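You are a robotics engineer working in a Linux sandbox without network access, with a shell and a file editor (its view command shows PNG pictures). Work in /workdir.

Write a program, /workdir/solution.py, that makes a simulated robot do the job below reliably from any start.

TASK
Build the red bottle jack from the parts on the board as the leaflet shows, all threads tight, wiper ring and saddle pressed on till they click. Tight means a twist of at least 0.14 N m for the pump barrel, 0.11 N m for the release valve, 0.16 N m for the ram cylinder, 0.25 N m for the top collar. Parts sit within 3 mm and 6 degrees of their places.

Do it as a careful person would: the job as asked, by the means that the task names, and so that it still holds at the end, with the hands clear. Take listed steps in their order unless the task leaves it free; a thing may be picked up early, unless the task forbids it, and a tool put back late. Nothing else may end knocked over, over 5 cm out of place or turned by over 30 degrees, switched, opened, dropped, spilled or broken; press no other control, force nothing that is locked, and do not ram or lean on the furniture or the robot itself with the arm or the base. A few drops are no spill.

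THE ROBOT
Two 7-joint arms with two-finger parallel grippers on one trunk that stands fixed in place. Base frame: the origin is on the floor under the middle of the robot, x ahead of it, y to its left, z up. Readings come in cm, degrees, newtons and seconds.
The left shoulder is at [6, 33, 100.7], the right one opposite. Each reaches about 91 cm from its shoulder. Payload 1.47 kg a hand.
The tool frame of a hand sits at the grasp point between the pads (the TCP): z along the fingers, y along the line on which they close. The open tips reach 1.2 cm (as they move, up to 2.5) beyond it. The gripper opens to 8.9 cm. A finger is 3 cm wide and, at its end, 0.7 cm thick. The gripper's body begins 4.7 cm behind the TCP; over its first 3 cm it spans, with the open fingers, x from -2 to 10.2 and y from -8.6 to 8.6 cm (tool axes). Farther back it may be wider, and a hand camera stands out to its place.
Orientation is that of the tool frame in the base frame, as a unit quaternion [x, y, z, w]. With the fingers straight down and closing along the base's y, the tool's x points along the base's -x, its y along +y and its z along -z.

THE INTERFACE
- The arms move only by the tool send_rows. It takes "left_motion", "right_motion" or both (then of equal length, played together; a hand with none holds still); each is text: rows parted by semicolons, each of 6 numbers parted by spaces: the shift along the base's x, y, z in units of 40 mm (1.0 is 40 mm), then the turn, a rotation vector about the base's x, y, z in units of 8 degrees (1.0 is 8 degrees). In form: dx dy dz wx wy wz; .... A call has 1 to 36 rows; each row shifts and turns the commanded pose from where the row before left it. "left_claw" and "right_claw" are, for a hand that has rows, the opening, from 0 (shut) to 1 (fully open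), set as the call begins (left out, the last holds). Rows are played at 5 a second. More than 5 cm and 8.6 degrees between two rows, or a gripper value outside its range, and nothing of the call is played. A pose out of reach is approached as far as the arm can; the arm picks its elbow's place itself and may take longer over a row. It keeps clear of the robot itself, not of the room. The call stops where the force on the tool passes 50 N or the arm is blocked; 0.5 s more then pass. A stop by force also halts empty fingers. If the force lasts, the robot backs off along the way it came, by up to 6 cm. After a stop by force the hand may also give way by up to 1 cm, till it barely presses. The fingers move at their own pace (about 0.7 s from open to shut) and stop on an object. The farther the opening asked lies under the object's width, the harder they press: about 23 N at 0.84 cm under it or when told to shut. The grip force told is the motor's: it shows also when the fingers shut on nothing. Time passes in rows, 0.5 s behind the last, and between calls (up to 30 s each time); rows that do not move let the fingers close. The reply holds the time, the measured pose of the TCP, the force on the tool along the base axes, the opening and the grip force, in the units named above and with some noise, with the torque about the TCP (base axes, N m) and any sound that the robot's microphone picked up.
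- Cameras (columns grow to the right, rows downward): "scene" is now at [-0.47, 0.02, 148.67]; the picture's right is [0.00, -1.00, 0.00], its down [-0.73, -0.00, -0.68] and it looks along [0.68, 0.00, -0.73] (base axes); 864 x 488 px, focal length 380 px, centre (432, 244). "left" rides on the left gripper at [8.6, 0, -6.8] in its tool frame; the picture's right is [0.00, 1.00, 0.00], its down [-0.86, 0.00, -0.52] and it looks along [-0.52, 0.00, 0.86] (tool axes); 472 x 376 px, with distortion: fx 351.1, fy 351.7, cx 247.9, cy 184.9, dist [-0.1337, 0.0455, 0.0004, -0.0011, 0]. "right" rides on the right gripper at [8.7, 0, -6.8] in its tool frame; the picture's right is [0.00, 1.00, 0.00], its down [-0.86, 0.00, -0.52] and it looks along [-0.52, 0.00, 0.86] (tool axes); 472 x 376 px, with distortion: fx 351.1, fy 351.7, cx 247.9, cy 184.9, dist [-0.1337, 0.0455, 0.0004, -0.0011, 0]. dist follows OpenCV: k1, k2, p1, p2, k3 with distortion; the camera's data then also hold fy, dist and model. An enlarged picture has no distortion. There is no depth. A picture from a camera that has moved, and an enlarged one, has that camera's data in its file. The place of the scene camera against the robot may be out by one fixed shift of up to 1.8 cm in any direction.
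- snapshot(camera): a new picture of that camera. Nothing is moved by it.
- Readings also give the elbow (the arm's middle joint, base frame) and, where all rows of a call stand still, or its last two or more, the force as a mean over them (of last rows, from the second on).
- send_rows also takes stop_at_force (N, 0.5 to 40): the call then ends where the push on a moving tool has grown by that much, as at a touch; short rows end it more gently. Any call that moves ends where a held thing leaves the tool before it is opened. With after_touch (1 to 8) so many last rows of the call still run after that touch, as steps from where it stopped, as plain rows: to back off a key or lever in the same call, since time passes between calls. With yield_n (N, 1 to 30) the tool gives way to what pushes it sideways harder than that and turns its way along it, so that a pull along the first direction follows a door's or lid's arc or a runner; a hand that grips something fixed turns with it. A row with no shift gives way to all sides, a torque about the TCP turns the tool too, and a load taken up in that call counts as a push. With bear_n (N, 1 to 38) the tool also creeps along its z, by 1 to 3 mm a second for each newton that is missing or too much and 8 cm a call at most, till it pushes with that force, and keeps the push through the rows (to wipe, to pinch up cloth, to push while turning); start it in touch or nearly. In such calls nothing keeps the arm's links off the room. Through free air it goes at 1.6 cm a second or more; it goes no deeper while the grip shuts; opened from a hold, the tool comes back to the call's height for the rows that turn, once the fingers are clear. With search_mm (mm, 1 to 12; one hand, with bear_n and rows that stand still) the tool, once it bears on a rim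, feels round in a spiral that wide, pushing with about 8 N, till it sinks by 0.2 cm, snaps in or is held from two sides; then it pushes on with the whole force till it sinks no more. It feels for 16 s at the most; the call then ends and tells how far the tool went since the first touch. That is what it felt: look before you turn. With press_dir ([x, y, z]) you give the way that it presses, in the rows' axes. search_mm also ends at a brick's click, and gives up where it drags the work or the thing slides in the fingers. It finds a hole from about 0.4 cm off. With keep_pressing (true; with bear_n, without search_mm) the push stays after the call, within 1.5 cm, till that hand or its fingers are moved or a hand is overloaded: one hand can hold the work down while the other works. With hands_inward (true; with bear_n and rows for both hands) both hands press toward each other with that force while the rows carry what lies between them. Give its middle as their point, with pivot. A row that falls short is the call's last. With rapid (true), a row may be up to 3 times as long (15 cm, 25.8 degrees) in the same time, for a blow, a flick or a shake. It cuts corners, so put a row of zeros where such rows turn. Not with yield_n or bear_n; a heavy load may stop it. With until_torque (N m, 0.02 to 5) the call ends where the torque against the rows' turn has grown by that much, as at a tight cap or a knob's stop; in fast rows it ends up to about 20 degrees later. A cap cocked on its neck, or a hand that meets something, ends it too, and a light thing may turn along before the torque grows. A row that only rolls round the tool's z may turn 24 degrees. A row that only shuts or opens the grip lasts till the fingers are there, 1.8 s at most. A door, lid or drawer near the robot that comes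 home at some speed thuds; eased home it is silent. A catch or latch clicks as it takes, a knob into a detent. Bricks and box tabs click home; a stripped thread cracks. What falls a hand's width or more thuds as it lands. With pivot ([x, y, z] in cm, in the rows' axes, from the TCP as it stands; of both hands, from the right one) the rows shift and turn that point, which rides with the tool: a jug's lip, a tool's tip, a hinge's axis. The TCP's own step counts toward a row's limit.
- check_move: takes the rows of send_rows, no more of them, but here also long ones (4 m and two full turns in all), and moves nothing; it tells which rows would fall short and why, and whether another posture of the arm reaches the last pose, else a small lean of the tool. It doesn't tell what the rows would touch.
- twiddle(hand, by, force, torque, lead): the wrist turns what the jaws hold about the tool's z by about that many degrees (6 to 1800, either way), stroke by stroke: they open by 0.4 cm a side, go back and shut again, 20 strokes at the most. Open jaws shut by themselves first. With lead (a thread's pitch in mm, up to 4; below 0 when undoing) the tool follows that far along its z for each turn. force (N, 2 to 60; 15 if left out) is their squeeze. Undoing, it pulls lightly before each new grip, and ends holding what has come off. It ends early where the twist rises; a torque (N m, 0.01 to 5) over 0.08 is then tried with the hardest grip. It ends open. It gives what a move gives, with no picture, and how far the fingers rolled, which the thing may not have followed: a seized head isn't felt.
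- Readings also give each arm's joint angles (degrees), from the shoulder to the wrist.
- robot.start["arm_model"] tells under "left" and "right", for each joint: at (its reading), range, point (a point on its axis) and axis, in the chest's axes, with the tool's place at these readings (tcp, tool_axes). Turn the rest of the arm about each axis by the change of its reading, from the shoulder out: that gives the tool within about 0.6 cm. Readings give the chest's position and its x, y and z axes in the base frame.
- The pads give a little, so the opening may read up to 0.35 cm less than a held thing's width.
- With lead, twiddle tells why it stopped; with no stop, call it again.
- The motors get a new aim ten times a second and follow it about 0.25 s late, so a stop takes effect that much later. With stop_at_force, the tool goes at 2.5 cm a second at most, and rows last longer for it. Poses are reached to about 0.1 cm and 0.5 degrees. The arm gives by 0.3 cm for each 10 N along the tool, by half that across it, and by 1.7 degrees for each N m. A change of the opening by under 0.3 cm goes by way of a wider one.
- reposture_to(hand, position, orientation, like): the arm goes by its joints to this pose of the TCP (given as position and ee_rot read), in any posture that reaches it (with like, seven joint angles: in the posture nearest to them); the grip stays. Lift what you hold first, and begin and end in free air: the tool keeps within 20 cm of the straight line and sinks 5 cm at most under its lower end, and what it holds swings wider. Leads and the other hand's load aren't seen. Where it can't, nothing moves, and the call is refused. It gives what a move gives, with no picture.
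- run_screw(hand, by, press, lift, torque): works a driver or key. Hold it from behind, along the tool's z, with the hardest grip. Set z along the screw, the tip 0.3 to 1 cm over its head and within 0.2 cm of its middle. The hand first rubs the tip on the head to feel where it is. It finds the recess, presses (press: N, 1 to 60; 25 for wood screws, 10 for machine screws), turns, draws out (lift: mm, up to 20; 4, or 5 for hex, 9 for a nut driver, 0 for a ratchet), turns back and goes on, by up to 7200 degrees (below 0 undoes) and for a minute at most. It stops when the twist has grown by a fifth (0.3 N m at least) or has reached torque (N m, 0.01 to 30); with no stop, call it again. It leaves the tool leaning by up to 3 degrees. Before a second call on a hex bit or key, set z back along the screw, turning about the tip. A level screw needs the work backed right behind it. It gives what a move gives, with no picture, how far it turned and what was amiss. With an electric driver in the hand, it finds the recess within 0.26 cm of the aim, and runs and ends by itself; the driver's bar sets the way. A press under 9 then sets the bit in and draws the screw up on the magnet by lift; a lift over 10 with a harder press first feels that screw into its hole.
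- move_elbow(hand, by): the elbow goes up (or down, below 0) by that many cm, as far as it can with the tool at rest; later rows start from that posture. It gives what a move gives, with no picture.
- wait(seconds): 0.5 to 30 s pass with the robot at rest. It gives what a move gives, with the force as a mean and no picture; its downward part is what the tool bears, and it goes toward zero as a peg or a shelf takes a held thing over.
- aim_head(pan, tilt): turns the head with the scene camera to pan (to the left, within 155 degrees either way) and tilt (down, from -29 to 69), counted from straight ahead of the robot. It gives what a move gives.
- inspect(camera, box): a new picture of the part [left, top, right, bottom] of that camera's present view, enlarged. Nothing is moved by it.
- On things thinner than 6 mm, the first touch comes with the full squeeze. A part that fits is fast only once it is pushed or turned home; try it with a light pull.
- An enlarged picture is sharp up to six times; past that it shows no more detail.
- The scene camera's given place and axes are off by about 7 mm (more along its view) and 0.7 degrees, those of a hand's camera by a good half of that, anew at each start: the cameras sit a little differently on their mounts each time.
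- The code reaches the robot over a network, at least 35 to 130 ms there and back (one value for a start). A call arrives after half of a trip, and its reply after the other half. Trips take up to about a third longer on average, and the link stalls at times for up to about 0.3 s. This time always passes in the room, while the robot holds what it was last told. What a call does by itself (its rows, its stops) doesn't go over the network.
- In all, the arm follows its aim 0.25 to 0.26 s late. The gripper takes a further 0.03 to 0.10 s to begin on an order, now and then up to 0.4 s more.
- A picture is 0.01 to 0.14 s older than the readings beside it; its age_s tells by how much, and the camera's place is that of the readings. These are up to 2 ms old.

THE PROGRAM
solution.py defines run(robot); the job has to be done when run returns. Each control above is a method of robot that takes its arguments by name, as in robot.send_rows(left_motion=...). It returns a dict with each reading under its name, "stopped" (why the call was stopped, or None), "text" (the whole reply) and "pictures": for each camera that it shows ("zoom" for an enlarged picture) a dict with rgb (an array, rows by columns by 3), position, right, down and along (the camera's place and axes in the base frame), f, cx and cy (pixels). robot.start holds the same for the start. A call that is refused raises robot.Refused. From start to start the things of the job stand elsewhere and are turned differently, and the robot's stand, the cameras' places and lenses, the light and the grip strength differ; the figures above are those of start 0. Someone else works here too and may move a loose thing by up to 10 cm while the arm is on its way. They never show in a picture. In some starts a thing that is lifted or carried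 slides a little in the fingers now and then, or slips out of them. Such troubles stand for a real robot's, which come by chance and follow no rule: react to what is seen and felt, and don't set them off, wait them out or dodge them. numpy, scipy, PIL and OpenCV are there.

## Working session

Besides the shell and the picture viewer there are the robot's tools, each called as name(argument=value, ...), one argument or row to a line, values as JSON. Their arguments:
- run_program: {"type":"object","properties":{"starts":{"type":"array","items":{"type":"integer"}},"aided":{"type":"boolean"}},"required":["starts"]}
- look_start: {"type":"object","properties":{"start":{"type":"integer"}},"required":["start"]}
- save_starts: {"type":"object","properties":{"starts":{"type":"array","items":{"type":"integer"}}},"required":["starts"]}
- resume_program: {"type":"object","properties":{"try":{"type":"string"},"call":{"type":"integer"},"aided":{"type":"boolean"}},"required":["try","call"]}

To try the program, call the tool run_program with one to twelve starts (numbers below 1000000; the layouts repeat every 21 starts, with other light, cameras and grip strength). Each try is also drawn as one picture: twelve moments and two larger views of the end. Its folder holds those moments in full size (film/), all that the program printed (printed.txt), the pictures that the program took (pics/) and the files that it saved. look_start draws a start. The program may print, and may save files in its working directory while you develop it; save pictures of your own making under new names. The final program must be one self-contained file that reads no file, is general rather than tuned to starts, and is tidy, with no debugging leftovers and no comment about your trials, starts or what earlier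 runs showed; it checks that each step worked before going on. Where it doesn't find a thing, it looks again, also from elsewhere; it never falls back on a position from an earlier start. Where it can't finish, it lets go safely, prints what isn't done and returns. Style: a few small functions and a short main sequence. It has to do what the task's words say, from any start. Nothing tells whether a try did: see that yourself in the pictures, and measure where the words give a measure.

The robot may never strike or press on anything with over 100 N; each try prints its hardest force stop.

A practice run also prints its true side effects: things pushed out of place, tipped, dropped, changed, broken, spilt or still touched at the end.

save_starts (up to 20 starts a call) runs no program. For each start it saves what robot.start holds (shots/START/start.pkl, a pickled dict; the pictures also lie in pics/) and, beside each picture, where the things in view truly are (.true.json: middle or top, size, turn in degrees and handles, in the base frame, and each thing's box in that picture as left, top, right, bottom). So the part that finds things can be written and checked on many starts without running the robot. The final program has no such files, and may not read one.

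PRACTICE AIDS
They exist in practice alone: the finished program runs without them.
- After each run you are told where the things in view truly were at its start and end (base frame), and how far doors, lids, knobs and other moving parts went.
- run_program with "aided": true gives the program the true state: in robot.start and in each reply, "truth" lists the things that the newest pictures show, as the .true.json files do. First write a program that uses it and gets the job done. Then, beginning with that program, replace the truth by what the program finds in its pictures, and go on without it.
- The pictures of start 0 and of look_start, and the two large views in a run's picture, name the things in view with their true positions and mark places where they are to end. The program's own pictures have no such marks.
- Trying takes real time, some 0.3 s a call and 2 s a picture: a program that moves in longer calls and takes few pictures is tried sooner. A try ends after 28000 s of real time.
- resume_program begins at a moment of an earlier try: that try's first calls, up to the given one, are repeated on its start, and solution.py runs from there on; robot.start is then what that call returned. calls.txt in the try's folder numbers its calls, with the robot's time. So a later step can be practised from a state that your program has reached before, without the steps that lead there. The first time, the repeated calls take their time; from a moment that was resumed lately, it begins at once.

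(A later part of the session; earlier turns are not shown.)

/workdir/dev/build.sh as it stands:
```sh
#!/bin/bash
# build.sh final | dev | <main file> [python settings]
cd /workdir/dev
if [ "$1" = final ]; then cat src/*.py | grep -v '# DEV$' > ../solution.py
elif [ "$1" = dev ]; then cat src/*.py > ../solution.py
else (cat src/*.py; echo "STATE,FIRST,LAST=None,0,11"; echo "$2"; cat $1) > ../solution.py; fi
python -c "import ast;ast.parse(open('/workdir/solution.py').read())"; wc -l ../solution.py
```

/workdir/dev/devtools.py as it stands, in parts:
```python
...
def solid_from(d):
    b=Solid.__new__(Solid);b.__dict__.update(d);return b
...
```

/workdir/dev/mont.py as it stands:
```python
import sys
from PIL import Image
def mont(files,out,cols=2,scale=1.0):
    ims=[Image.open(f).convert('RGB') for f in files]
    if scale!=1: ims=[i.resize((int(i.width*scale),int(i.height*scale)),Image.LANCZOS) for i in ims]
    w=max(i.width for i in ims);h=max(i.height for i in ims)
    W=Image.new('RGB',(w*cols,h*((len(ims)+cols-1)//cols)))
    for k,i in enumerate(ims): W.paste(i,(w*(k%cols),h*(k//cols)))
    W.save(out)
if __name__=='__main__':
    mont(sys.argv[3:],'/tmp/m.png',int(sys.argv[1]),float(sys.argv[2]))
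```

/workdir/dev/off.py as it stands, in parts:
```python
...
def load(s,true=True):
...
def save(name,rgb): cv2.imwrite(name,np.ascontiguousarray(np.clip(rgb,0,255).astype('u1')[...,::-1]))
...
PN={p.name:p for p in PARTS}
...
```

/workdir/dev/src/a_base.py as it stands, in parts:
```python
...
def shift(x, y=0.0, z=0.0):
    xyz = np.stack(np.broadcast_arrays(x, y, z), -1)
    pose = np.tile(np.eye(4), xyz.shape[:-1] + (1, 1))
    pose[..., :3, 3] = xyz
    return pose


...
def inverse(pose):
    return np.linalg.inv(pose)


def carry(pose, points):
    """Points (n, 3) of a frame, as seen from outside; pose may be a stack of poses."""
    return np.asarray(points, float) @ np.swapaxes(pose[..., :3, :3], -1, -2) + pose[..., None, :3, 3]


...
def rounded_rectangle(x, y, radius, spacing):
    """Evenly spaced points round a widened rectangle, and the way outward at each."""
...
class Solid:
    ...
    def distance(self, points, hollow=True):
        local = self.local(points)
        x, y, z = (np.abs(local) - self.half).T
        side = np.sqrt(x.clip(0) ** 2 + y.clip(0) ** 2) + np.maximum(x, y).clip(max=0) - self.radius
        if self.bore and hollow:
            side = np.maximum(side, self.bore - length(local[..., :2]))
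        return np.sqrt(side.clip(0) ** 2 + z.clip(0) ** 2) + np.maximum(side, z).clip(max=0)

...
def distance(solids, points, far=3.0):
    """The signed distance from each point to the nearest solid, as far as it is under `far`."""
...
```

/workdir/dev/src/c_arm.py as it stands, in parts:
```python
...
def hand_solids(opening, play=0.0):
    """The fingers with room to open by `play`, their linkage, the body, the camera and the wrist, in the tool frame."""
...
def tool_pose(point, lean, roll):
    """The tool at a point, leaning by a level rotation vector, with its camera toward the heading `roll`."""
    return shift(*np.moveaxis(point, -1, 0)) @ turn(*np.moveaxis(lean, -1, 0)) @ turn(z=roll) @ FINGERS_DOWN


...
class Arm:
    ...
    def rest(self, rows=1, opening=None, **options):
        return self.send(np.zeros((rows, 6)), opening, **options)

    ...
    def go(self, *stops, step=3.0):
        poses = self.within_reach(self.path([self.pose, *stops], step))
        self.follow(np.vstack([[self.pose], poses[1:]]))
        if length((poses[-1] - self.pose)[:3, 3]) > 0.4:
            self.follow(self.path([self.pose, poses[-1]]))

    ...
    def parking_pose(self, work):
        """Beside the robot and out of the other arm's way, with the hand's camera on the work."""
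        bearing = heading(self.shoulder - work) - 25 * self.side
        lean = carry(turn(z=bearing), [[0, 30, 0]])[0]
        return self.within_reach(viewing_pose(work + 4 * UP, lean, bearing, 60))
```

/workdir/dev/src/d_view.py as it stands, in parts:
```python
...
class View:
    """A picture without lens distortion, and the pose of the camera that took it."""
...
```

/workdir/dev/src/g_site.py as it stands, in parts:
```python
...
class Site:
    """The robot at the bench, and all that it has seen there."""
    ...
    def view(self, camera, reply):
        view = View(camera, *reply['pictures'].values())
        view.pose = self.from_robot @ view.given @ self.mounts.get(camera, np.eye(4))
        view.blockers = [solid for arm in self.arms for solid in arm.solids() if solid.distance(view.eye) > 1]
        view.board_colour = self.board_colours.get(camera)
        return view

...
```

run_program(
  starts=[2,3,8,13,16,18],
  aided=true,
)

```text
start 2: the program ran to its end; ended at 868 s after 625 calls; force stops 0; side effects: none; picture: runs/016_start2/film.png
truly, at the start (base frame, cm): check valve middle [71.2, -5.7, 86.7], turned 92.0 degrees; pump plunger middle [47.7, -2.1, 88.7], turned -2.0 degrees; tank seal middle [54.0, 29.5, 88.9], turned -90.0 degrees; oil tank middle [66.5, 31.4, 92.2], turned 29.0 degrees; ram middle [63.0, -3.8, 94.5], turned -90.0 degrees; pump barrel middle [50.1, -14.9, 89.7], turned 33.0 degrees; release valve middle [53.5, 21.2, 89.4], turned -90.0 degrees; ram cylinder middle [48.9, 3.8, 93.0], turned -79.0 degrees; top collar middle [55.6, -22.7, 88.0], turned -90.0 degrees; wiper ring middle [52.7, 13.5, 89.0], turned -90.0 degrees; saddle middle [72.8, 7.0, 87.1], turned 167.0 degrees; vice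 jaw middle [45.8, -33.5, 93.0], slid to 0.0 (shut 0.0, open 8.0); vice screw bar middle [38.3, -33.5, 90.6], turned to 0.0 degrees (shut 0.0, open 200.0); jack board middle [58.5, 9.0, 87.7], turned -90.0 degrees; jack base middle [62.0, 9.0, 89.1], turned -90.0 degrees
truly, at the end (base frame, cm): check valve middle [62.0, 3.8, 89.1], turned -150.0 degrees; pump plunger middle [47.7, -2.1, 88.7], turned -2.0 degrees; tank seal middle [54.0, 29.5, 88.9], turned -90.0 degrees; oil tank middle [66.5, 31.4, 92.2], turned 29.0 degrees; ram middle [63.0, -3.8, 94.5], turned -90.0 degrees; pump barrel middle [50.1, -14.9, 89.7], turned 33.0 degrees; release valve middle [53.5, 21.2, 89.4], turned -90.0 degrees; ram cylinder middle [61.0, 28.0, 93.0], turned -100.0 degrees; top collar middle [55.6, -22.7, 88.0], turned -90.0 degrees; wiper ring middle [52.7, 13.5, 89.0], turned -90.0 degrees; saddle middle [72.8, 7.0, 87.1], turned 167.0 degrees; vice jaw middle [45.8, -33.5, 93.0], slid to 0.0 (shut 0.0, open 8.0); vice screw bar middle [38.3, -33.5, 90.6], turned to 0.0 degrees (shut 0.0, open 200.0); jack leaflet middle [59.3, 61.9, 99.3], turned -91.0 degrees
truly, parts that move: vice jaw slides from 0 (shut) to 80 (open) mm: 0 at the start, 0 to 0 on the way, 0 at the end; vice screw bar turns from 0 (shut) to 200 (open) degrees: 0 at the start, 0 to 0 on the way, 0 at the end; rag drawer slides from 0 (shut) to 320 (open) mm: 0 at the start, 0 to 0 on the way, 0 at the end; tool drawer slides from 0 (shut) to 320 (open) mm: 0 at the start, 0 to 0 on the way, 0 at the end
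Trying again, as the check valve is not in the fingers as it should be.
Trying again, as the check valve is not in the fingers as it should be.
Trying again, as the check valve is not in the fingers as it should be.
Trying again, as the check valve is not in the fingers as it should be.
Trying again, as the check valve is not in the fingers as it should be.
Trying again, as the check valve is no longer where it was.
Trying again, as the check valve is not in the fingers as it should be.
Trying again, as the check valve is not in the fingers as it should be.
Stopped, as the check valve could not be fitted. Not fitted: check valve, pump barrel, pump plunger, release valve, ram cylinder, tank seal, oil tank, ram, top collar, wiper ring, saddle

start 3: the program crashed; ended at 250 s after 184 calls; force stops 0; side effects: bj check is still touched; picture: runs/016_start3/film.png
truly, at the start (base frame, cm): check valve middle [63.3, 3.0, 88.3], turned -142.0 degrees; pump plunger middle [55.1, -42.4, 88.7], turned 134.0 degrees; tank seal middle [59.0, 9.5, 88.9], turned -90.0 degrees; oil tank middle [68.0, 10.5, 92.2], turned -90.0 degrees; ram middle [68.0, -23.8, 94.5], turned -90.0 degrees; pump barrel middle [60.2, -18.7, 89.7], turned 122.0 degrees; release valve middle [58.5, 1.2, 89.4], turned -90.0 degrees; ram cylinder middle [75.0, 23.2, 87.4], turned -20.0 degrees; top collar middle [76.6, -22.6, 87.2], turned -68.0 degrees; wiper ring middle [57.7, -6.5, 89.0], turned -90.0 degrees; saddle middle [62.9, 16.9, 88.5], turned -26.0 degrees; jack board middle [63.5, -11.0, 87.7], turned -90.0 degrees; jack base middle [67.0, -11.0, 89.1], turned -90.0 degrees
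truly, at the end (base frame, cm): check valve middle [67.0, -16.1, 95.4], turned -145.0 degrees; pump plunger middle [55.1, -42.4, 88.7], turned 134.0 degrees; tank seal middle [59.0, 9.5, 88.9], turned -90.0 degrees; oil tank middle [68.0, 10.5, 92.2], turned -90.0 degrees; ram middle [68.0, -23.8, 94.5], turned -90.0 degrees; pump barrel middle [60.2, -18.7, 89.7], turned 122.0 degrees; release valve middle [58.5, 1.2, 89.4], turned -90.0 degrees; ram cylinder middle [75.0, 23.2, 87.4], turned -20.0 degrees; top collar middle [76.6, -22.6, 87.2], turned -68.0 degrees; wiper ring middle [57.7, -6.5, 89.0], turned -90.0 degrees; saddle middle [62.9, 16.9, 88.5], turned -26.0 degrees; jack base middle [67.0, -11.0, 89.1], turned -90.0 degrees; jack board middle [63.5, -11.0, 87.7], turned -90.0 degrees; steel base plate middle [86.0, -14.5, 86.5], turned -90.0 degrees; sanding block middle [82.5, -2.5, 87.5], turned -32.0 degrees; rag drawer middle [68.2, -31.8, 75.3], slid to 0.0 (shut 0.0, open 32.0)
truly, parts that move: vice screw bar turns from 0 (shut) to 200 (open) degrees: 0 at the start, 0 to 0 on the way, 0 at the end; vice jaw slides from 0 (shut) to 80 (open) mm: 0 at the start, 0 to 0 on the way, 0 at the end; rag drawer slides from 0 (shut) to 320 (open) mm: 0 at the start, 0 to 0 on the way, 0 at the end; tool drawer slides from 0 (shut) to 320 (open) mm: 0 at the start, 0 to 0 on the way, 0 at the end
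Trying again, as the check valve does not go in.
Traceback (most recent call last):
  File "solution.py", line 1517, in install
    carry_out(site, move)
    ~~~~~~~~~^^^^^^^^^^^^
  File "solution.py", line 1484, in carry_out
    insert(site, arm, move.goal)
    ~~~~~~^^^^^^^^^^^^^^^^^^^^^^
  File "solution.py", line 1392, in insert
    raise Trouble(f'the {part.name} does not go in')
<run_path>.Trouble: the check valve does not go in

During handling of the above exception, another exception occurred:

Traceback (most recent call last):
  File "solution.py", line 1544, in run
    install(site, part)
    ~~~~~~~^^^^^^^^^^^^
  File "solution.py", line 1522, in install
    withdraw(site, move.arm)
    ~~~~~~~~^^^^^^^^^^^^^^^^
  File "solution.py", line 1506, in withdraw
    put_down(site, arm, easiest_rest(site, arm))
                        ^^^^^^^^^^^^
NameError: name 'easiest_rest' is not defined

start 8: the program ran to its end; ended at 1356 s after 1080 calls; force stops 0; side effects: none; picture: runs/016_start8/film.png
truly, at the start (base frame, cm): check valve middle [56.9, -25.7, 88.3], turned 26.0 degrees; pump plunger middle [57.5, -17.1, 90.1], turned 96.0 degrees; tank seal middle [54.0, 14.5, 88.9], turned -90.0 degrees; oil tank middle [61.3, 12.1, 92.2], turned 13.0 degrees; ram middle [63.0, -18.8, 94.5], turned -90.0 degrees; pump barrel middle [58.7, -38.1, 87.1], turned -177.0 degrees; release valve middle [53.5, 6.2, 89.4], turned -90.0 degrees; ram cylinder middle [70.7, 17.0, 91.6], turned 149.0 degrees; top collar middle [67.3, -28.6, 88.6], turned -13.0 degrees; wiper ring middle [52.7, -1.5, 89.0], turned -90.0 degrees; saddle middle [70.9, -10.7, 87.1], turned -92.0 degrees; jack board middle [58.5, -6.0, 87.7], turned -90.0 degrees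; jack base middle [62.0, -6.0, 89.1], turned -90.0 degrees; vice screw bar middle [38.3, -48.5, 90.6], turned to 0.0 degrees (shut 0.0, open 200.0); vice jaw middle [45.8, -48.5, 93.0], slid to 0.0 (shut 0.0, open 8.0); jack leaflet middle [58.8, 46.2, 99.3], turned -87.0 degrees
truly, at the end (base frame, cm): pump plunger middle [61.9, -11.2, 93.9], turned 55.0 degrees; tank seal middle [62.0, -6.0, 89.7], turned -136.0 degrees; oil tank middle [62.0, -6.0, 94.8], turned -98.0 degrees; ram middle [62.1, -6.0, 96.5], turned -59.0 degrees; pump barrel middle [61.9, -11.2, 92.5], turned 113.0 degrees; release valve middle [62.1, -0.8, 90.3], turned -95.0 degrees; ram cylinder middle [62.0, -6.0, 95.0], turned -149.0 degrees; top collar middle [62.0, -6.0, 100.8], turned -68.0 degrees; wiper ring middle [62.0, -6.0, 102.6], turned -110.0 degrees; saddle middle [62.1, -6.0, 103.6], turned -126.0 degrees; vice jaw middle [45.8, -48.5, 93.0], slid to 0.0 (shut 0.0, open 8.0); vice screw bar middle [38.3, -48.5, 90.6], turned to 0.0 degrees (shut 0.0, open 200.0); jack leaflet middle [58.8, 46.2, 99.3], turned -87.0 degrees
truly, parts that move: vice screw bar turns from 0 (shut) to 200 (open) degrees: 0 at the start, 0 to 0 on the way, 0 at the end; vice jaw slides from 0 (shut) to 80 (open) mm: 0 at the start, 0 to 0 on the way, 0 at the end; rag drawer slides from 0 (shut) to 320 (open) mm: 0 at the start, 0 to 0 on the way, 0 at the end; tool drawer slides from 0 (shut) to 320 (open) mm: 0 at the start, 0 to 0 on the way, 0 at the end
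The check valve is fitted.
The pump barrel is fitted.
The pump plunger is fitted.
The release valve is fitted.
The ram cylinder is fitted.
The tank seal is fitted.
The oil tank is fitted.
The ram is fitted.
The top collar is fitted.
The wiper ring is fitted.
The saddle is fitted.

start 13: the program ran to its end; ended at 1004 s after 758 calls; force stops 0; side effects: none; picture: runs/016_start13/film.png
truly, at the start (base frame, cm): check valve middle [70.3, -0.1, 86.8], turned -90.0 degrees; pump plunger middle [49.9, -25.6, 88.7], turned 141.0 degrees; tank seal middle [54.0, 24.5, 88.9], turned -90.0 degrees; oil tank middle [77.4, 22.9, 88.7], turned 85.0 degrees; ram middle [63.0, -8.8, 94.5], turned -90.0 degrees; pump barrel middle [59.9, 14.0, 89.7], turned 12.0 degrees; release valve middle [53.5, 16.2, 89.4], turned -90.0 degrees; ram cylinder middle [46.6, 16.7, 91.6], turned 130.0 degrees; top collar middle [67.2, -22.6, 88.6], turned -47.0 degrees; wiper ring middle [52.7, 8.5, 89.0], turned -90.0 degrees; saddle middle [47.0, 0.2, 87.1], turned 78.0 degrees; vice jaw middle [45.7, -38.5, 93.0], slid to 0.0 (shut 0.0, open 8.0); vice screw bar middle [38.3, -38.5, 90.6], turned to 0.0 degrees (shut 0.0, open 200.0); jack board middle [58.5, 4.0, 87.7], turned -90.0 degrees; jack base middle [62.0, 4.0, 89.1], turned -90.0 degrees
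truly, at the end (base frame, cm): check valve middle [62.0, -1.4, 91.1], turned 17.0 degrees; pump plunger middle [49.9, -25.6, 88.7], turned 141.0 degrees; tank seal middle [54.0, 24.5, 88.9], turned -90.0 degrees; oil tank middle [77.4, 22.9, 88.7], turned 85.0 degrees; ram middle [63.0, -8.8, 94.5], turned -90.0 degrees; pump barrel middle [59.9, 14.0, 89.7], turned 12.0 degrees; release valve middle [53.5, 16.2, 89.4], turned -90.0 degrees; ram cylinder middle [46.6, 16.7, 91.6], turned 130.0 degrees; top collar middle [67.2, -22.6, 88.6], turned -47.0 degrees; wiper ring middle [52.7, 8.5, 89.0], turned -90.0 degrees; saddle middle [47.0, 0.2, 87.1], turned 78.0 degrees; vice jaw middle [45.7, -38.5, 93.0], slid to 0.0 (shut 0.0, open 8.0); vice screw bar middle [38.3, -38.5, 90.6], turned to 0.0 degrees (shut 0.0, open 200.0); jack leaflet middle [57.2, 60.8, 99.3], turned -91.0 degrees
truly, parts that move: vice jaw slides from 0 (shut) to 80 (open) mm: 0 at the start, 0 to 0 on the way, 0 at the end; vice screw bar turns from 0 (shut) to 200 (open) degrees: 0 at the start, 0 to 0 on the way, 0 at the end; rag drawer slides from 0 (shut) to 320 (open) mm: 0 at the start, 0 to 0 on the way, 0 at the end
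Trying again, as the check valve is not in the fingers as it should be.
Looking for the check valve.
Trying again, as the fingers met something beside the check valve.
Trying again, as the fingers met something beside the check valve.
Trying again, as the fingers met something beside the check valve.
Stopped, as the check valve could not be fitted. Not fitted: check valve, pump barrel, pump plunger, release valve, ram cylinder, tank seal, oil tank, ram, top collar, wiper ring, saddle

start 16: the program ran to its end; ended at 667 s after 396 calls; force stops 0; side effects: none; picture: runs/016_start16/film.png
truly, at the start (base frame, cm): check valve middle [50.8, 1.0, 86.7], turned -90.0 degrees; pump plunger middle [60.4, -16.3, 90.1], turned -8.0 degrees; tank seal middle [59.0, 9.5, 88.9], turned -90.0 degrees; oil tank middle [72.9, 13.7, 92.2], turned -156.0 degrees; ram middle [68.0, -23.8, 94.5], turned -90.0 degrees; pump barrel middle [76.1, -36.2, 87.1], turned 90.0 degrees; release valve middle [58.5, 1.2, 89.4], turned -90.0 degrees; ram cylinder middle [72.2, 5.8, 93.0], turned -126.0 degrees; top collar middle [69.3, -29.7, 88.6], turned 87.0 degrees; wiper ring middle [57.7, -6.5, 89.0], turned -90.0 degrees; saddle middle [61.1, 21.7, 87.1], turned -119.0 degrees
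truly, at the end (base frame, cm): check valve middle [50.8, 1.0, 86.7], turned -90.0 degrees; pump plunger middle [60.4, -16.3, 90.1], turned -8.0 degrees; tank seal middle [59.0, 9.5, 88.9], turned -90.0 degrees; oil tank middle [72.9, 13.7, 92.2], turned -156.0 degrees; ram middle [68.0, -23.8, 94.5], turned -90.0 degrees; pump barrel middle [76.1, -36.2, 87.1], turned 90.0 degrees; release valve middle [58.5, 1.2, 89.4], turned -90.0 degrees; ram cylinder middle [72.2, 5.8, 93.0], turned -126.0 degrees; top collar middle [69.3, -29.7, 88.6], turned 87.0 degrees; wiper ring middle [57.7, -6.5, 89.0], turned -90.0 degrees; saddle middle [61.1, 21.7, 87.1], turned -119.0 degrees; vice screw bar middle [43.3, -53.5, 90.6], turned to 0.0 degrees (shut 0.0, open 200.0); vice jaw middle [50.7, -53.5, 93.0], slid to 0.0 (shut 0.0, open 8.0); jack leaflet middle [63.7, 46.2, 99.3], turned -88.0 degrees
truly, parts that move: vice screw bar turns from 0 (shut) to 200 (open) degrees: 0 at the start, 0 to 0 on the way, 0 at the end; vice jaw slides from 0 (shut) to 80 (open) mm: 0 at the start, 0 to 0 on the way, 0 at the end; rag drawer slides from 0 (shut) to 320 (open) mm: 0 at the start, 0 to 0 on the way, 0 at the end; tool drawer slides from 0 (shut) to 320 (open) mm: 0 at the start, 0 to 0 on the way, 0 at the end
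Trying again, as the right arm did not get there (out of reach).
Trying again, as the right arm did not get there (out of reach).
Trying again, as the right arm did not get there (out of reach).
Trying again, as the right arm did not get there (out of reach).
Trying again, as the right arm did not get there (out of reach).
Trying again, as the right arm did not get there (out of reach).
Trying again, as the right arm did not get there (out of reach).
Trying again, as the right arm did not get there (out of reach).
Trying again, as the right arm did not get there (out of reach).
Trying again, as the right arm did not get there (out of reach).
Stopped, as the check valve could not be fitted. Not fitted: check valve, pump barrel, pump plunger, release valve, ram cylinder, tank seal, oil tank, ram, top collar, wiper ring, saddle

start 18: the program ran to its end; ended at 192 s after 140 calls; force stops 0; side effects: none; picture: runs/016_start18/film.png
truly, at the start (base frame, cm): check valve middle [38.8, 58.5, 88.3], turned -31.0 degrees; pump plunger middle [47.1, 34.4, 88.7], turned -109.0 degrees; tank seal middle [27.9, 62.6, 88.9], turned -45.0 degrees; oil tank middle [43.8, 79.4, 88.7], turned -41.0 degrees; ram middle [57.8, 45.4, 94.5], turned -45.0 degrees; pump barrel middle [46.4, 40.9, 89.7], turned 89.0 degrees; release valve middle [33.4, 56.4, 89.4], turned -45.0 degrees; ram cylinder middle [37.0, 43.3, 91.6], turned 168.0 degrees; top collar middle [63.1, 22.5, 88.2], turned 112.0 degrees; wiper ring middle [38.3, 50.3, 89.0], turned -45.0 degrees; saddle middle [70.0, 28.2, 87.1], turned 153.0 degrees; vice screw bar middle [61.4, 6.9, 90.6], turned to 0.0 degrees (shut 0.0, open 200.0); jack board middle [45.6, 51.3, 87.7], turned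 -45.0 degrees; jack base middle [48.1, 53.7, 89.1], turned -45.0 degrees; vice jaw middle [66.6, 12.2, 93.0], slid to 0.0 (shut 0.0, open 8.0)
truly, at the end (base frame, cm): check valve middle [38.8, 58.5, 88.3], turned -31.0 degrees; pump plunger middle [47.1, 34.4, 88.7], turned -109.0 degrees; tank seal middle [27.9, 62.6, 88.9], turned -45.0 degrees; oil tank middle [43.8, 79.4, 88.7], turned -41.0 degrees; ram middle [57.8, 45.4, 94.5], turned -45.0 degrees; pump barrel middle [46.4, 40.9, 89.7], turned 89.0 degrees; release valve middle [33.4, 56.4, 89.4], turned -45.0 degrees; ram cylinder middle [37.0, 43.3, 91.6], turned 168.0 degrees; top collar middle [63.1, 22.5, 88.2], turned 112.0 degrees; wiper ring middle [38.3, 50.3, 89.0], turned -45.0 degrees; saddle middle [70.0, 28.2, 87.1], turned 153.0 degrees; vice screw bar middle [61.4, 6.9, 90.6], turned to 0.0 degrees (shut 0.0, open 200.0); vice jaw middle [66.6, 12.2, 93.0], slid to 0.0 (shut 0.0, open 8.0)
truly, parts that move: vice screw bar turns from 0 (shut) to 200 (open) degrees: 0 at the start, 0 to 0 on the way, 0 at the end; vice jaw slides from 0 (shut) to 80 (open) mm: 0 at the start, 0 to 0 on the way, 0 at the end; rag drawer slides from 0 (shut) to 320 (open) mm: 0 at the start, 0 to 0 on the way, 0 at the end
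Stopped, as the left arm finds no way to its goal. Not fitted: check valve, pump barrel, pump plunger, release valve, ram cylinder, tank seal, oil tank, ram, top collar, wiper ring, saddle
```

```bash
cd /workdir/runs; for s in 3 18; do echo "== $s"; cat 016_start$s/trace.txt | cut -c1-190 | tail -32; done; echo == 2; cat 016_start2/trace.txt | cut -c1-160 | sed -n 18,50p
```

```text
== 3
board score 0.48
 ROUTE -12.15
 ROUTE -12.15
calibration 4747 9980 0.29 [-0.04 -0.08 -1.04 0.5 -0.65 0.26 0.51 0.18 -0.79 0.01 0.05 0.1 -0.1 0.67 -0.15 -0.05 0.03 0.11]
board 0.67 [ 0.89 0.08 -1.51] ERR [ 0.02 -0.03 0.03] 21
leaflet 0.62 [-4.17 55.11]
 #1 examine slr 1.32 tilt 180.0 ERR [0.04 0.06 0.05] 0
 #2 examine slr 1.21 tilt 0.0 ERR [ 0.05 0. -0.07] 0
 #3 examine slr 0.83 tilt 0.0 ERR [ 0.02 0.01 -0.08] 0
 #4 examine slr 1.19 tilt 0.0 ERR [0.01 0.04 0.04] 0
 #5 examine slr 1.22 tilt 0.0 ERR [0. 0.02 0.05] 0
 #6 examine slr 1.19 tilt 180.0 ERR [0.03 0.08 0.03] 0
 #7 examine slr 0.93 tilt 90.0 ERR [0.03 0.12 0.1 ] 90
 ROUTE -12.04
 #8 around slrlll 1.02 tilt 90.0 ERR [-0.01 0.08 0.11] 90
 #9 examine slr 1.19 tilt 0.0 ERR [-0. 0.04 0.03] 0
 #10 examine slr 1.13 tilt 0.0 ERR [0. 0.07 0.15] 0
 #11 examine slr 1.17 tilt 0.0 ERR [-0.04 -0.03 -0.05] 0
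 #12 examine slr 1.21 tilt 0.0 ERR [-0. 0.02 -0.06] 0
STATE 0 call 154 t 189.9 cpu 72s rss 454MB
 #13 still slr 1.19 tilt 0.0 ERR [0. 0.04 0.02] 0
check valve right pitch -10.0 2.78 True t 189.9 call 157
 ROUTE -61.66
 #14 take slr 0.6 0.83 [-0.03 0.01 0. ] tilt 0.0 ERR [-0.03 0.05 0.03] 0
 shut 1.51 [0.5 0.7 0.6] 27.5
 #15 held slr 0.52 0.49 [-0.02 -0. -0.06] -7.77 tilt 0.23 ERR [0. 0.1 0.14] 0
 entered True [-0.06 -5.22 3.93] [ 0.4 0.2 -0.3]
 searched [ 0.03 -5.1 3.88] [-1.4 0.8 6.4] ['the right tool went since the first touch: [-0.03, 0.21, -0.02]']
TROUBLE the check valve does not go in call 182
== 18
board score 0.48
calibration 3114 6705 0.3 [-0.03 0.35 0.12 -0.2 0.36 0.64 -0.18 0.39 0.88 0.03 -0.06 0.2 -1.58 0.47 -0.52 -1. -0.33 -0.57]
board 0.64 [ 0.24 2.15 -2.51] ERR [-0.01 0.01 0.05] 21
leaflet 0.57 [-2.83 51.77]
 #1 examine slr 1.21 tilt 90.0 ERR [ 0.04 0.03 -0.1 ] 90
 #2 around slrlll 1.31 tilt 90.0
 #3 examine slr 1.14 tilt 25.33 ERR [ 0.1 -0.03 0.01] 23
 ROUTE -16.09
 ROUTE -16.07
END 192.0 0 cpu 59s rss 292MB
== 2
 #13 examine slr 1.23 tilt 0.0 ERR [-0.07 0.04 -0.08] 0
STATE 0 call 173 t 218.5 cpu 76s rss 441MB
 #14 still slr 1.1 tilt 90.0 ERR [-0.13 0.08 0. ] 90
ram cylinder left pitch -0.0 2.02 False t 218.5 call 176
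 #15 take slr 0.81 0.43 [ 0.02 -0.01 0. ] tilt 0.0 ERR [-0.02 0.02 -0.04] 0
 shut 2.94 [-0.5 -0.9 -0.3] 28.2
 #16 held slr 0.73 0.73 [-0.11 -0. 0.01] 0.15 tilt 0.34 ERR [-0.02 0.03 -0.03] 1
 put [0.02 0.07 0.08] [-0.6 -0.2 -2.3] TRUE [-1. 19.08 0.09] 0 -99.0
 ROUTE -12.15
 #17 still slr 1.27 tilt 0.0 ERR [-0.03 0.06 -0.02] 0
 #18 still slr 1.11 tilt 90.0 ERR [-0.13 0.08 -0.01] 90
check valve right pitch -90.0 9.41 True t 303.3 call 212
 ROUTE -65.57
 #19 take slr 0.6 0.85 [-0. 0.03 0. ] tilt 90.0 ERR [-0.1 0.08 -0.03] 90
 shut 1.52 [-0.8 -0.1 0.6] 28.2
 ROUTE -24.89
 #20 held slr 0.38 0.42 [-0.22 -0. 0.13] 9.7 tilt 0.08 ERR [ 0.13 0.01 -0.13] 180
 entered True [ 0.11 -5.35 4.65] [ 0.1 -0.6 0.3]
 searched [ 0.05 -5.6 3.34] [-0.5 -0. 1.2] ['the right tool went since the first touch: [-0.04, -0.32, -1.17]', 'stopped in row 10 (right hand): it sank and bea
 lowered True [ 0.05 -5.53 3.35] [ 0.4 -0.3 0.9] TRUE [-0.06 -5.52 3.49] 179 -158.0
 pushed [ 0.06 -5.57 3.35] [-2.9 -1.7 8.7] TRUE [-0.06 -5.62 3.49] 179 -158.0
 #21 still slr 0.42 tilt 15.41 ERR [-0.05 0.05 2.34] 180
 #22 examine slr 0.42 tilt 15.22 ERR [-0.06 0.04 2.33] 180
 ROUTE -12.46
 #23 around slrlll 0.59 tilt 23.18
check valve left pitch -20.0 3.27 True t 402.7 call 276
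 #24 take slr 0.35 0.02 [0.16 0.06 0. ] tilt 23.18 ERR [0.29 0.05 2.11] 180
 shut 0.0 [0.3 0.3 0.1] 22.4
TROUBLE the check valve is not in the fingers as it should be call 288
 #25 still slr 0.47 tilt 36.24 ERR [0.16 0.08 1.97] 180
 #26 examine slr 0.4 tilt 36.32 ERR [0.23 0.02 1.9 ] 180
 ROUTE -12.46
 #27 around slrlll 0.6 tilt 41.46
```

```bash
cd /workdir/runs; echo == 13; cat 016_start13/trace.txt | cut -c1-160 | sed -n 11,36p;  echo == 16; cat 016_start16/trace.txt | cut -c1-160 | sed -n 11,26p; grep -n "out of reach" 016_start16/log.txt | head -2 | cut -c1-600; tail -3 016_start18/log.txt | cut -c1-700
```

```text
== 13
 #5 examine slr 1.16 tilt 180.0 ERR [ 0.02 -0.09 -0.02] 0
 #6 examine slr 1.16 tilt 0.0 ERR [ 0.05 -0.1 -0.01] 0
 #7 examine slr 1.17 tilt 180.0 ERR [ 0.06 -0.1 -0.07] 0
 #8 examine slr 1.23 tilt 180.0 ERR [ 0.04 -0.07 -0.03] 0
 #9 examine slr 1.1 tilt 90.0 ERR [-0.29 -0.09 -0.01] 90
 #10 around slrrrr 1.18 tilt 90.0
 #11 examine slr 0.95 tilt 52.99 ERR [-0.03 -0.14 0.01] 53
 ROUTE -12.77
 #12 around slrlll 1.01 tilt 52.79 ERR [-0.02 -0.1 0.01] 53
 #13 examine slr 1.12 tilt 0.0 ERR [-0.07 -0.04 0.1 ] 0
 #14 examine slr 1.18 tilt 0.0 ERR [ 0.02 -0.09 -0.08] 0
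STATE 0 call 196 t 254.9 cpu 73s rss 443MB
 #15 still slr 1.1 tilt 90.0 ERR [-0.28 -0.08 -0.01] 90
check valve right pitch 75.0 4.22 False t 254.9 call 199
 #16 take slr 0.54 0.78 [-0.27 -0.03 0. ] tilt 90.0 ERR [-0.33 -0.07 -0.02] 90
 shut 1.53 [0.2 0.3 0.4] 26.5
 #17 held slr 0.41 0.46 [ 0.25 0. -0.01] 24.48 tilt 90.29 ERR [ 0.01 -0.05 0.05] 90
 put [-0. 0.03 0.1 ] [ 0.1 -0.2 1.1] TRUE [ -8.97 -10.92 -0.06] 91 -43.0
 #18 still slr 1.02 tilt 90.0 ERR [ 0.11 -0.08 -0.17] 90
 #19 examine slr 0.72 tilt 62.89 ERR [ 0.03 -0.12 -0.28] 90
 ROUTE -12.15
 #20 around slrrrr 0.8 tilt 63.83
check valve left pitch -0.0 4.71 True t 344.6 call 255
 #21 take slr 0.45 0.56 [-0.04 -0.18 0. ] tilt 63.83 ERR [-0.08 -0.25 -0.25] 90
 shut 1.46 [0.5 0.3 0.3] 27.4
 #22 held slr 0.45 0.45 [0.12 0. 0.09] 5.84 tilt 0.36 ERR [-0.03 -0.13 0.07] 154
== 16
 #5 examine slr 1.2 tilt 0.0 ERR [-0.02 -0.1 0.03] 0
 #6 examine slr 1.21 tilt 0.0 ERR [ 0.01 -0.14 -0.09] 0
 #7 examine slr 1.15 tilt 0.0 ERR [-0. -0.11 -0.07] 0
 #8 examine slr 1.12 tilt 90.0 ERR [ 0.06 -0.09 0. ] 90
 ROUTE -12.15
 #9 around slrlll 1.22 tilt 90.0 ERR [-0.04 -0.05 0.07] 90
 #10 examine sr 1.08 tilt 176.16 ERR [ 0.08 -0.03 -0.11] 180
 #11 around srlll 1.17 tilt 180.0 ERR [-0. -0.07 -0.1 ] 180
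 #12 examine slr 1.16 tilt 0.0 ERR [-0.02 -0.11 0.03] 0
 #13 examine slr 0.91 tilt 90.0 ERR [-0.04 -0.1 -0.01] 93
 #14 around slrrrr 1.02 tilt 93.43
STATE 0 call 193 t 243.8 cpu 74s rss 446MB
 #15 still slr 1.12 tilt 90.0 ERR [ 0.06 -0.08 0.02] 90
check valve right pitch -0.0 5.34 True t 243.8 call 196
 ROUTE -16.95
TROUBLE the right arm did not get there (out of reach) call 203
174:174 t217.2 move_elbow {'hand': 'right', 'by': 25} [[35.86, -40.46, 120.56], [1.3, 0.5, -0.3], [0.01, 0.02, -0.01], 8.88, [-6.9, -39.5, -17.1, 117.3, 16.5, 88.7, 114.1]] ['right hand out of reach, approached as far as the arm can: row 1']
200:200 t262.8 move_elbow {'hand': 'right', 'by': 25} [[43.48, -17.26, 110.41], [0.7, 0.9, 0.2], [0.04, 0.0, 0.01], 2.37, [16.1, -49.1, 5.2, 161.0, -39.2, 11.2, 13.8]] ['right hand out of reach, approached as far as the arm can: row 1']
138 t192.0 send_rows {'left_motion': '1r'} [[32.33, 9.01, 116.3], [0.3, 0.4, -0.5], [-0.04, 0.03, -0.03], 8.87, [-107.4, -108.5, -3.7, 128.8, 89.0, 148.2, -132.8]] []
139 t192.0 inspect {'camera': 'left', 'box': [211, 146, 284, 216]}  
140 t192.0 check_move {'left_motion': '30r'}  ['left hand would fall short: row 27 (row 27: the arm would meet the other arm; short by 0.9 cm and 0.0 degrees; another posture of the arm reaches the last pose)']
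```

```bash
cd /workdir/runs; sed -n 157,184p 016_start3/log.txt | cut -c1-230 | grep -v inspect; echo; sed -n 196,206p 016_start16/log.txt | cut -c1-330; python ../dev/mont.py 2 0.8 016_start2/ov/019*.jpg 016_start2/ov/020*.jpg 016_start2/ov/021*.jpg 016_start13/ov/015*.jpg 016_start13/ov/016*.jpg 016_start13/ov/017*.jpg 016_start13/ov/018*.jpg 016_start13/ov/019*.jpg 016_start3/ov/013*.jpg 016_start3/ov/015*.jpg
```

```text
158 t189.9 check_move {'right_motion': '36r'}  ['every row is in reach']
159 t202.7 move_elbow {'hand': 'right', 'by': 25} [[36.87, -40.65, 120.28], [0.0, 1.2, -0.2], [-0.03, -0.01, -0.01], 8.85, [-16.3, -36.8, -11.8, 117.0, 21.2, 88.9, 110.1]] ['right hand out of reach, approached as far as the arm ca
160 t206.9 send_rows {'right_motion': '13r', 'right_claw': 0.26516853932584267} [[46.89, -24.5, 114.58], [-0.7, 0.5, 0.8], [0.0, 0.03, -0.01], 2.34, [6.9, -23.4, -2.8, 116.2, 15.5, 72.5, 52.0]] []
161 t210.1 send_rows {'right_motion': '13r', 'right_claw': 0.26516853932584267} [[57.56, -6.71, 108.45], [-0.1, 0.3, 0.0], [-0.01, 0.0, 0.0], 2.34, [19.3, 12.0, 4.8, 85.9, 8.7, 72.6, -18.1]] []
162 t213.0 send_rows {'right_motion': '12r', 'right_claw': 0.26516853932584267} [[63.46, 2.54, 93.13], [0.2, 0.1, 0.7], [0.01, -0.01, -0.02], 2.34, [21.2, 40.3, 12.4, 68.1, 0.6, 67.0, -58.9]] []
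163 t213.8 send_rows {'right_motion': '1r'} [[63.44, 2.55, 92.98], [0.7, -0.1, 1.3], [0.0, 0.0, -0.01], 2.34, [21.2, 40.4, 12.4, 68.2, 0.6, 66.9, -58.9]] []
167 t215.0 send_rows {'right_motion': '1r', 'stop_at_force': 6} [[63.25, 2.82, 93.09], [-0.2, 0.4, -0.7], [0.01, 0.02, 0.0], 2.34, [21.4, 40.2, 12.4, 68.2, 0.6, 66.9, -58.6]] []
168 t215.8 send_rows {'right_motion': '1r', 'stop_at_force': 6} [[63.27, 2.79, 93.21], [0.0, -0.8, 0.1], [0.01, -0.01, 0.0], 2.34, [21.4, 40.2, 12.4, 68.1, 0.6, 67.1, -58.6]] []
169 t216.7 send_rows {'right_motion': '1r', 'stop_at_force': 6} [[63.29, 2.7, 93.14], [-0.6, 0.3, 0.3], [-0.01, -0.01, 0.01], 2.34, [21.3, 40.1, 12.4, 68.4, 0.6, 66.9, -58.7]] []
170 t219.1 send_rows {'right_motion': '9r', 'stop_at_force': 5} [[63.14, 2.57, 90.65], [0.0, -0.3, 0.0], [0.01, 0.03, -0.02], 2.34, [21.0, 40.5, 12.4, 71.9, 0.6, 63.1, -59.0]] []
171 t219.8 send_rows {'right_motion': '1r', 'stop_at_force': 6} [[63.31, 2.71, 90.65], [0.0, -0.4, -0.1], [0.02, -0.02, 0.0], 2.34, [21.2, 41.0, 12.3, 71.0, 0.5, 63.4, -58.5]] []
172 t220.6 send_rows {'right_motion': '1r', 'stop_at_force': 6} [[63.25, 2.68, 90.63], [-0.4, -0.1, -0.5], [-0.01, -0.06, 0.06], 2.34, [21.1, 40.9, 12.4, 71.2, 0.5, 63.4, -58.9]] []
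173 t221.6 send_rows {'right_motion': '1r', 'right_claw': 0.0} [[63.23, 2.72, 90.67], [0.5, 0.7, 0.6], [-0.02, 0.0, -0.02], 1.51, [21.1, 40.8, 12.4, 71.2, 0.5, 63.4, -58.9]] []
174 t223.4 send_rows {'right_motion': '6r', 'stop_at_force': 10} [[63.28, 2.68, 93.19], [0.3, 0.3, -0.4], [0.0, 0.02, 0.02], 1.51, [21.2, 40.1, 12.6, 68.2, 0.5, 67.1, -58.6]] []
175 t223.4 check_move {'right_motion': '10r'}  ['every row is in reach']
176 t226.5 send_rows {'right_motion': '10r'} [[66.88, -16.69, 95.68], [0.3, 0.2, 0.0], [-0.08, 0.01, -0.02], 1.51, [3.9, 30.4, 10.6, 78.9, 4.7, 68.2, -74.6]] []
177 t227.2 send_rows {'right_motion': '1r'} [[66.88, -16.67, 95.7], [-1.0, 0.5, -0.5], [-0.02, 0.02, -0.04], 1.51, [4.0, 30.4, 10.6, 78.8, 4.7, 68.2, -74.6]] []
181 t229.7 send_rows {'right_motion': '5r', 'stop_at_force': 4} [[66.88, -16.54, 94.46], [0.4, 0.2, -0.3], [-0.03, 0.01, 0.01], 1.51, [4.3, 30.7, 10.5, 80.5, 4.2, 66.1, -74.4]] ["stopped in row 5 (right hand): the force on the too
182 t246.8 send_rows {'right_motion': '10r', 'bear_n': 6, 'press_dir': [0, 0, -1], 'search_mm': 3} [[66.96, -16.38, 94.41], [-1.4, 0.8, 6.4], [-0.44, -0.02, 0.01], 1.51, [4.3, 30.8, 10.9, 80.4, 3.4, 65.9, -73.3]] ['the right tool 
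183 t247.8 send_rows {'right_motion': '2r'} [[66.96, -16.36, 94.41], [-1.1, -0.2, 6.6], [-0.45, -0.04, -0.01], 1.51, [4.3, 30.8, 10.9, 80.4, 3.4, 65.8, -73.4]] []
184 t250.2 send_rows {'right_motion': '9r', 'stop_at_force': 12} [[66.96, -16.39, 97.79], [-0.7, -0.6, -1.1], [0.0, 0.0, 0.0], 1.51, [3.8, 30.4, 11.4, 75.6, 4.0, 71.4, -73.6]] []

196 t243.8 inspect {'camera': 'right', 'box': [342, 128, 389, 173]}  
197 t243.8 check_move {'right_motion': '36r'}  ['every row is in reach']
198 t258.1 send_rows {'right_motion': '14r', 'right_claw': 0.26516853932584267} [[40.48, -28.77, 114.63], [0.1, -0.1, 1.0], [0.01, 0.01, -0.02], 2.37, [-11.7, -56.6, 6.7, 146.8, 30.0, 53.3, 29.7]] []
199 t261.3 send_rows {'right_motion': '13r', 'right_claw': 0.26516853932584267} [[43.49, -17.23, 110.38], [-0.9, 0.8, -0.4], [0.0, -0.01, 0.01], 2.37, [3.6, -52.3, 24.3, 163.1, 7.9, 8.0, -20.2]] []
200 t262.8 move_elbow {'hand': 'right', 'by': 25} [[43.48, -17.26, 110.41], [0.7, 0.9, 0.2], [0.04, 0.0, 0.01], 2.37, [16.1, -49.1, 5.2, 161.0, -39.2, 11.2, 13.8]] ['right hand out of reach, approached as far as the arm can: row 1']
201 t266.0 send_rows {'right_motion': '13r', 'right_claw': 0.26516853932584267} [[46.48, -5.7, 106.22], [-1.4, 0.8, -0.8], [-0.01, 0.01, 0.01], 2.37, [-42.4, -74.5, 62.1, 147.7, -68.5, -20.9, -3.9]] []
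202 t268.6 move_elbow {'hand': 'right', 'by': 25} [[46.51, -5.69, 106.21], [-0.3, -0.3, -0.9], [0.01, -0.02, -0.01], 2.37, [-34.7, -54.9, 86.8, 151.0, 55.4, -17.8, -117.2]] ['right hand out of reach, approached as far as the arm can: row 1']
203 t270.8 send_rows {'right_motion': '13r', 'right_claw': 0.26516853932584267} [[48.16, 0.59, 103.91], [0.3, -0.2, 0.9], [-0.01, 0.02, 0.02], 2.37, [-44.2, -83.2, 93.5, 143.3, 38.0, -10.2, -130.1]] ["right hand out of reach, approached as far as the arm can: row 8 (row 8: the arm would meet the robot's body; short by 0.9 cm and
204 t271.8 send_rows {'right_motion': '2r'} [[48.16, 0.58, 103.92], [-0.2, 0.0, -0.2], [-0.01, 0.02, 0.03], 2.37, [-44.2, -83.1, 93.5, 143.3, 38.0, -10.2, -130.0]] []
205 t274.2 send_rows {'right_motion': '9r', 'stop_at_force': 12} [[48.07, 0.65, 107.86], [0.5, -0.3, -0.9], [0.01, 0.01, 0.0], 2.37, [-43.3, -79.5, 87.7, 142.7, 34.3, -8.6, -133.1]] []
206 t274.2 check_move {'right_motion': '36r'}  ['every row is in reach']
```

View /tmp/m.png

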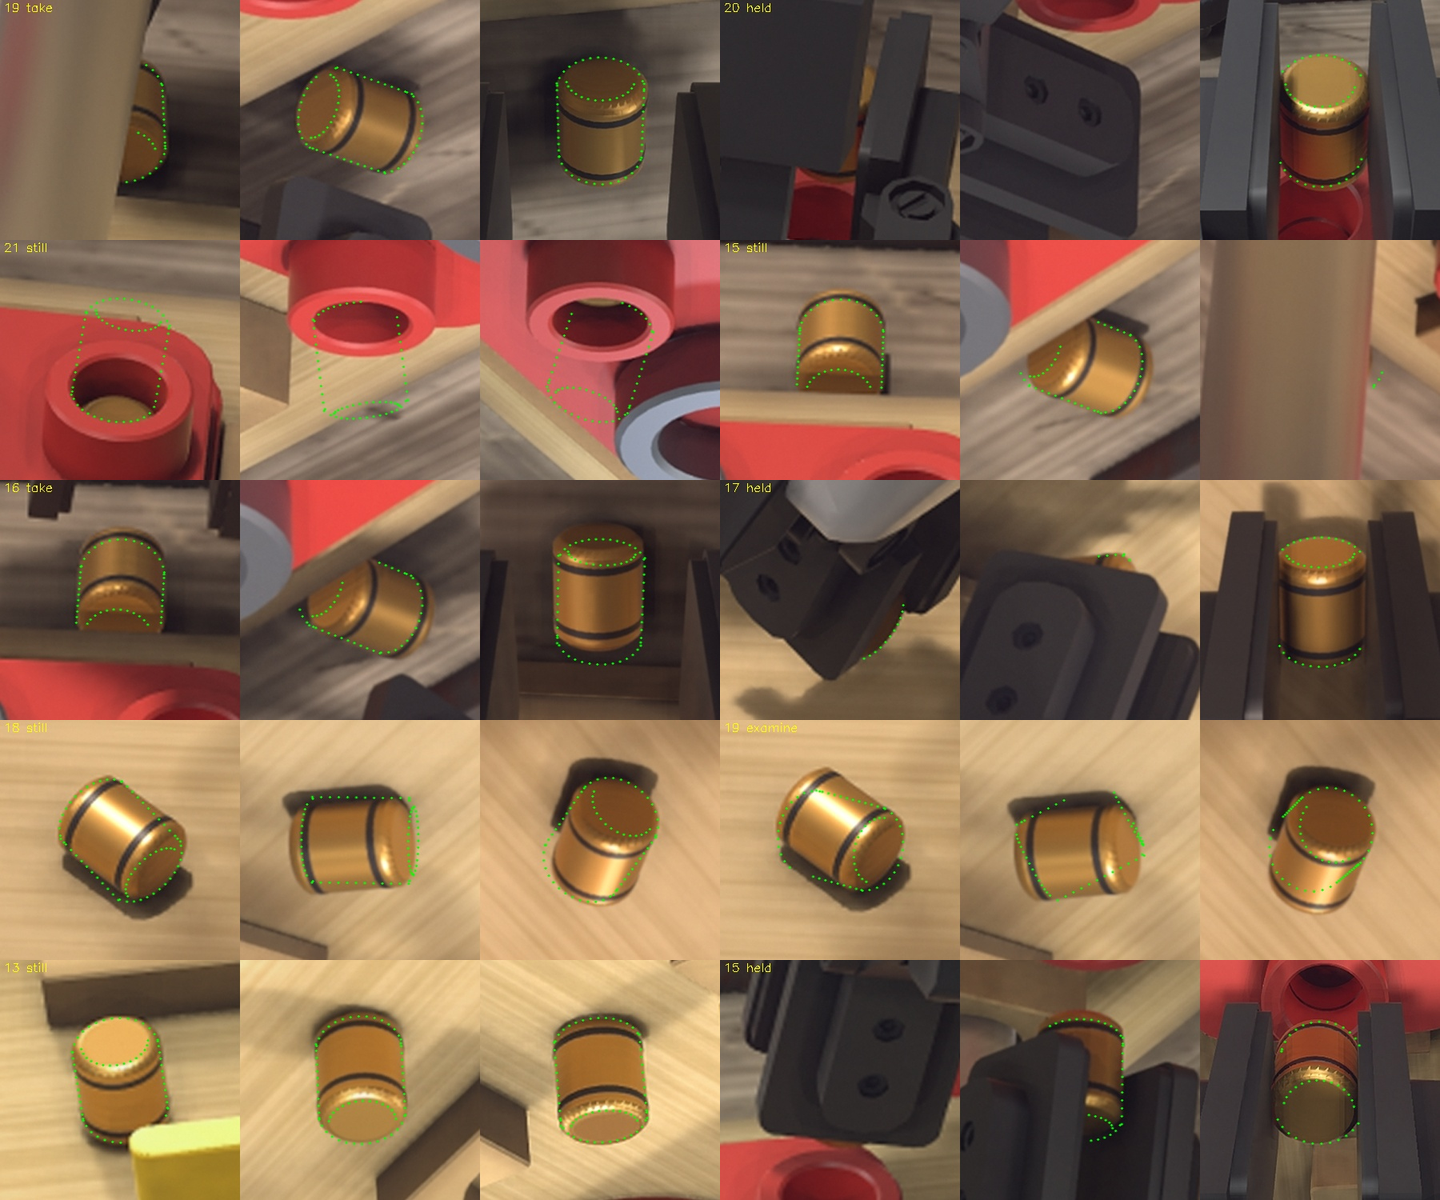

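```bash
cd /workdir/dev && cat > ovl.py <<'EOF'
from off import *
def loadov(f):
    d=pickle.load(open(f,'rb'));views=[]
    for v in d['views']:
        w=View.__new__(View);w.__dict__.update(v);w.rgb=cv2.imdecode(v['jpg'],1);w.blockers=[solid_from(b) for b in v['blockers']];views.append(w)
    d['views']=views;d['others']=[solid_from(b) for b in d['others']];d['part']=PN[d['part']];return d
def ov(run,n): return loadov(glob.glob(f'/workdir/runs/{run}/ov/{n:03}_*.pkl')[0])
EOF
cat > t.py <<'EOF'
from ovl import *
d=ov('016_start3',15);T=d['arms'][1][0];print(T)
T=shift(0,.15,-1.25)@T
P=carry(shift(1,-12.8,14.2),rounded_rectangle(0,0,1.1,.5)[0]);L=carry(inverse(T),P);print(np.c_[P[:,:2],L,distance(hand_solids(1.5),L)])
EOF
python t.py; ls ../runs/016_start3/film/ | tail -5; ls ../runs/016_start3/pics | tail -8
```

```text
[[ 0.07  1.    0.01 -0.1 ]
 [ 0.98 -0.07  0.18 -5.7 ]
 [ 0.18 -0.   -0.98  8.33]
 [ 0.    0.    0.    1.  ]]
[[  2.1  -12.75  -5.66   2.69  -8.25   1.86]
 [  1.95 -12.25  -5.17   2.51  -8.17   1.37]
 [  1.58 -11.87  -4.83   2.12  -8.1    1.03]
 [  1.08 -11.7   -4.7    1.61  -8.08   0.9 ]
 [  0.57 -11.79  -4.82   1.1   -8.1    1.02]
 [  0.15 -12.11  -5.16   0.7   -8.16   1.36]
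 [ -0.08 -12.58  -5.64   0.51  -8.25   1.84]
 [ -0.05 -13.11  -6.16   0.57  -8.34   2.36]
 [  0.21 -13.56  -6.59   0.87  -8.42   2.79]
 [  0.66 -13.84  -6.83   1.33  -8.47   3.  ]
 [  1.18 -13.88  -6.83   1.86  -8.47   3.  ]
 [  1.66 -13.68  -6.6    2.32  -8.42   2.8 ]
 [  1.99 -13.27  -6.17   2.63  -8.35   2.37]]
07_115s.png
08_160s.png
09_190s.png
10_213s.png
11_250s.png
191_zoom.json
191_zoom.png
204_zoom.json
204_zoom.png
205_zoom.json
205_zoom.png
206_zoom.json
206_zoom.png
```

```bash
cd /workdir/runs; python -c "
from PIL import Image
im=Image.open('016_start3/film.png');print(im.size);w,h=im.size
im.crop((0,int(h*.55),w,h)).save('/tmp/m.png')"; sed -n 181p 016_start3/log.txt | cut -c200-600
```

```text
(1280, 1000)
ght hand): the force on the tool changed by as much as was asked; the commanded pose now lies on the row's line, as far along as the tool got"]
```

View /tmp/m.png

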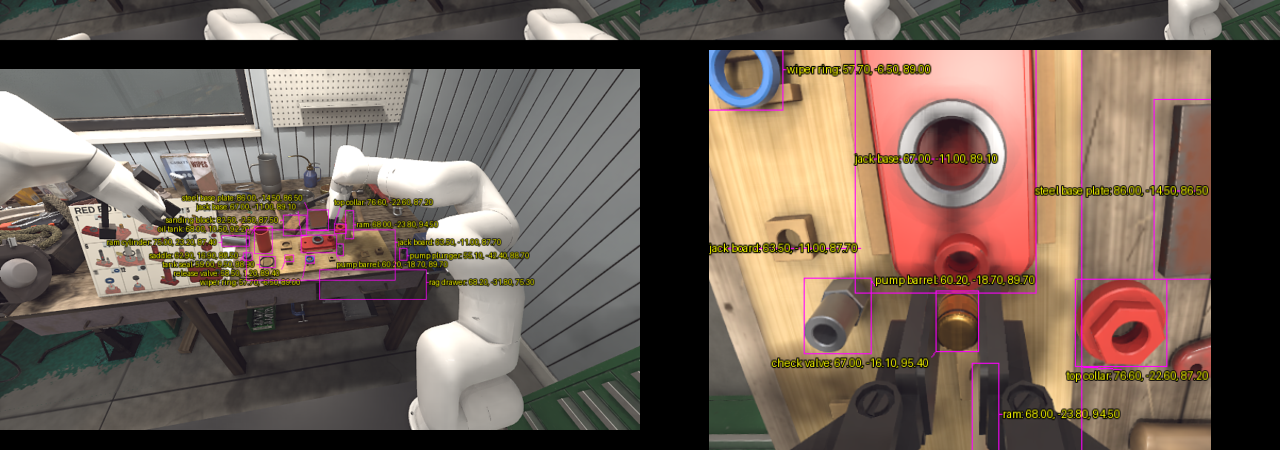

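```bash
cd /workdir/dev && cat > /tmp/sol_hand.py <<'EOF'
def run(robot):
    robot=Spy(robot);site=DEV['site']=Site(robot);a,b=site.arms
    b.go(b.parking_pose(np.array([57,4,87.])))
    robot.aim_head(pan=0,tilt=25);out=[]
    for roll,w in((90,1.5),(0,1.5),(0,5.6),(45,3),(-90,8.9),(-135,3)):
        a.go(tool_pose(np.array([40,5,118.]),np.array([0,25,0.]),roll));a.rest(2,opening=w)
        r=robot.inspect(camera='scene',box=[220,60,560,400]);v=site.view('scene',r);out.append((r['pictures']['zoom'],a.pose,a.opening))
    pickle.dump(out,open('hand.pkl','wb'))
EOF
./build.sh /tmp/sol_hand.py
```

```text
1560 ../solution.py
```

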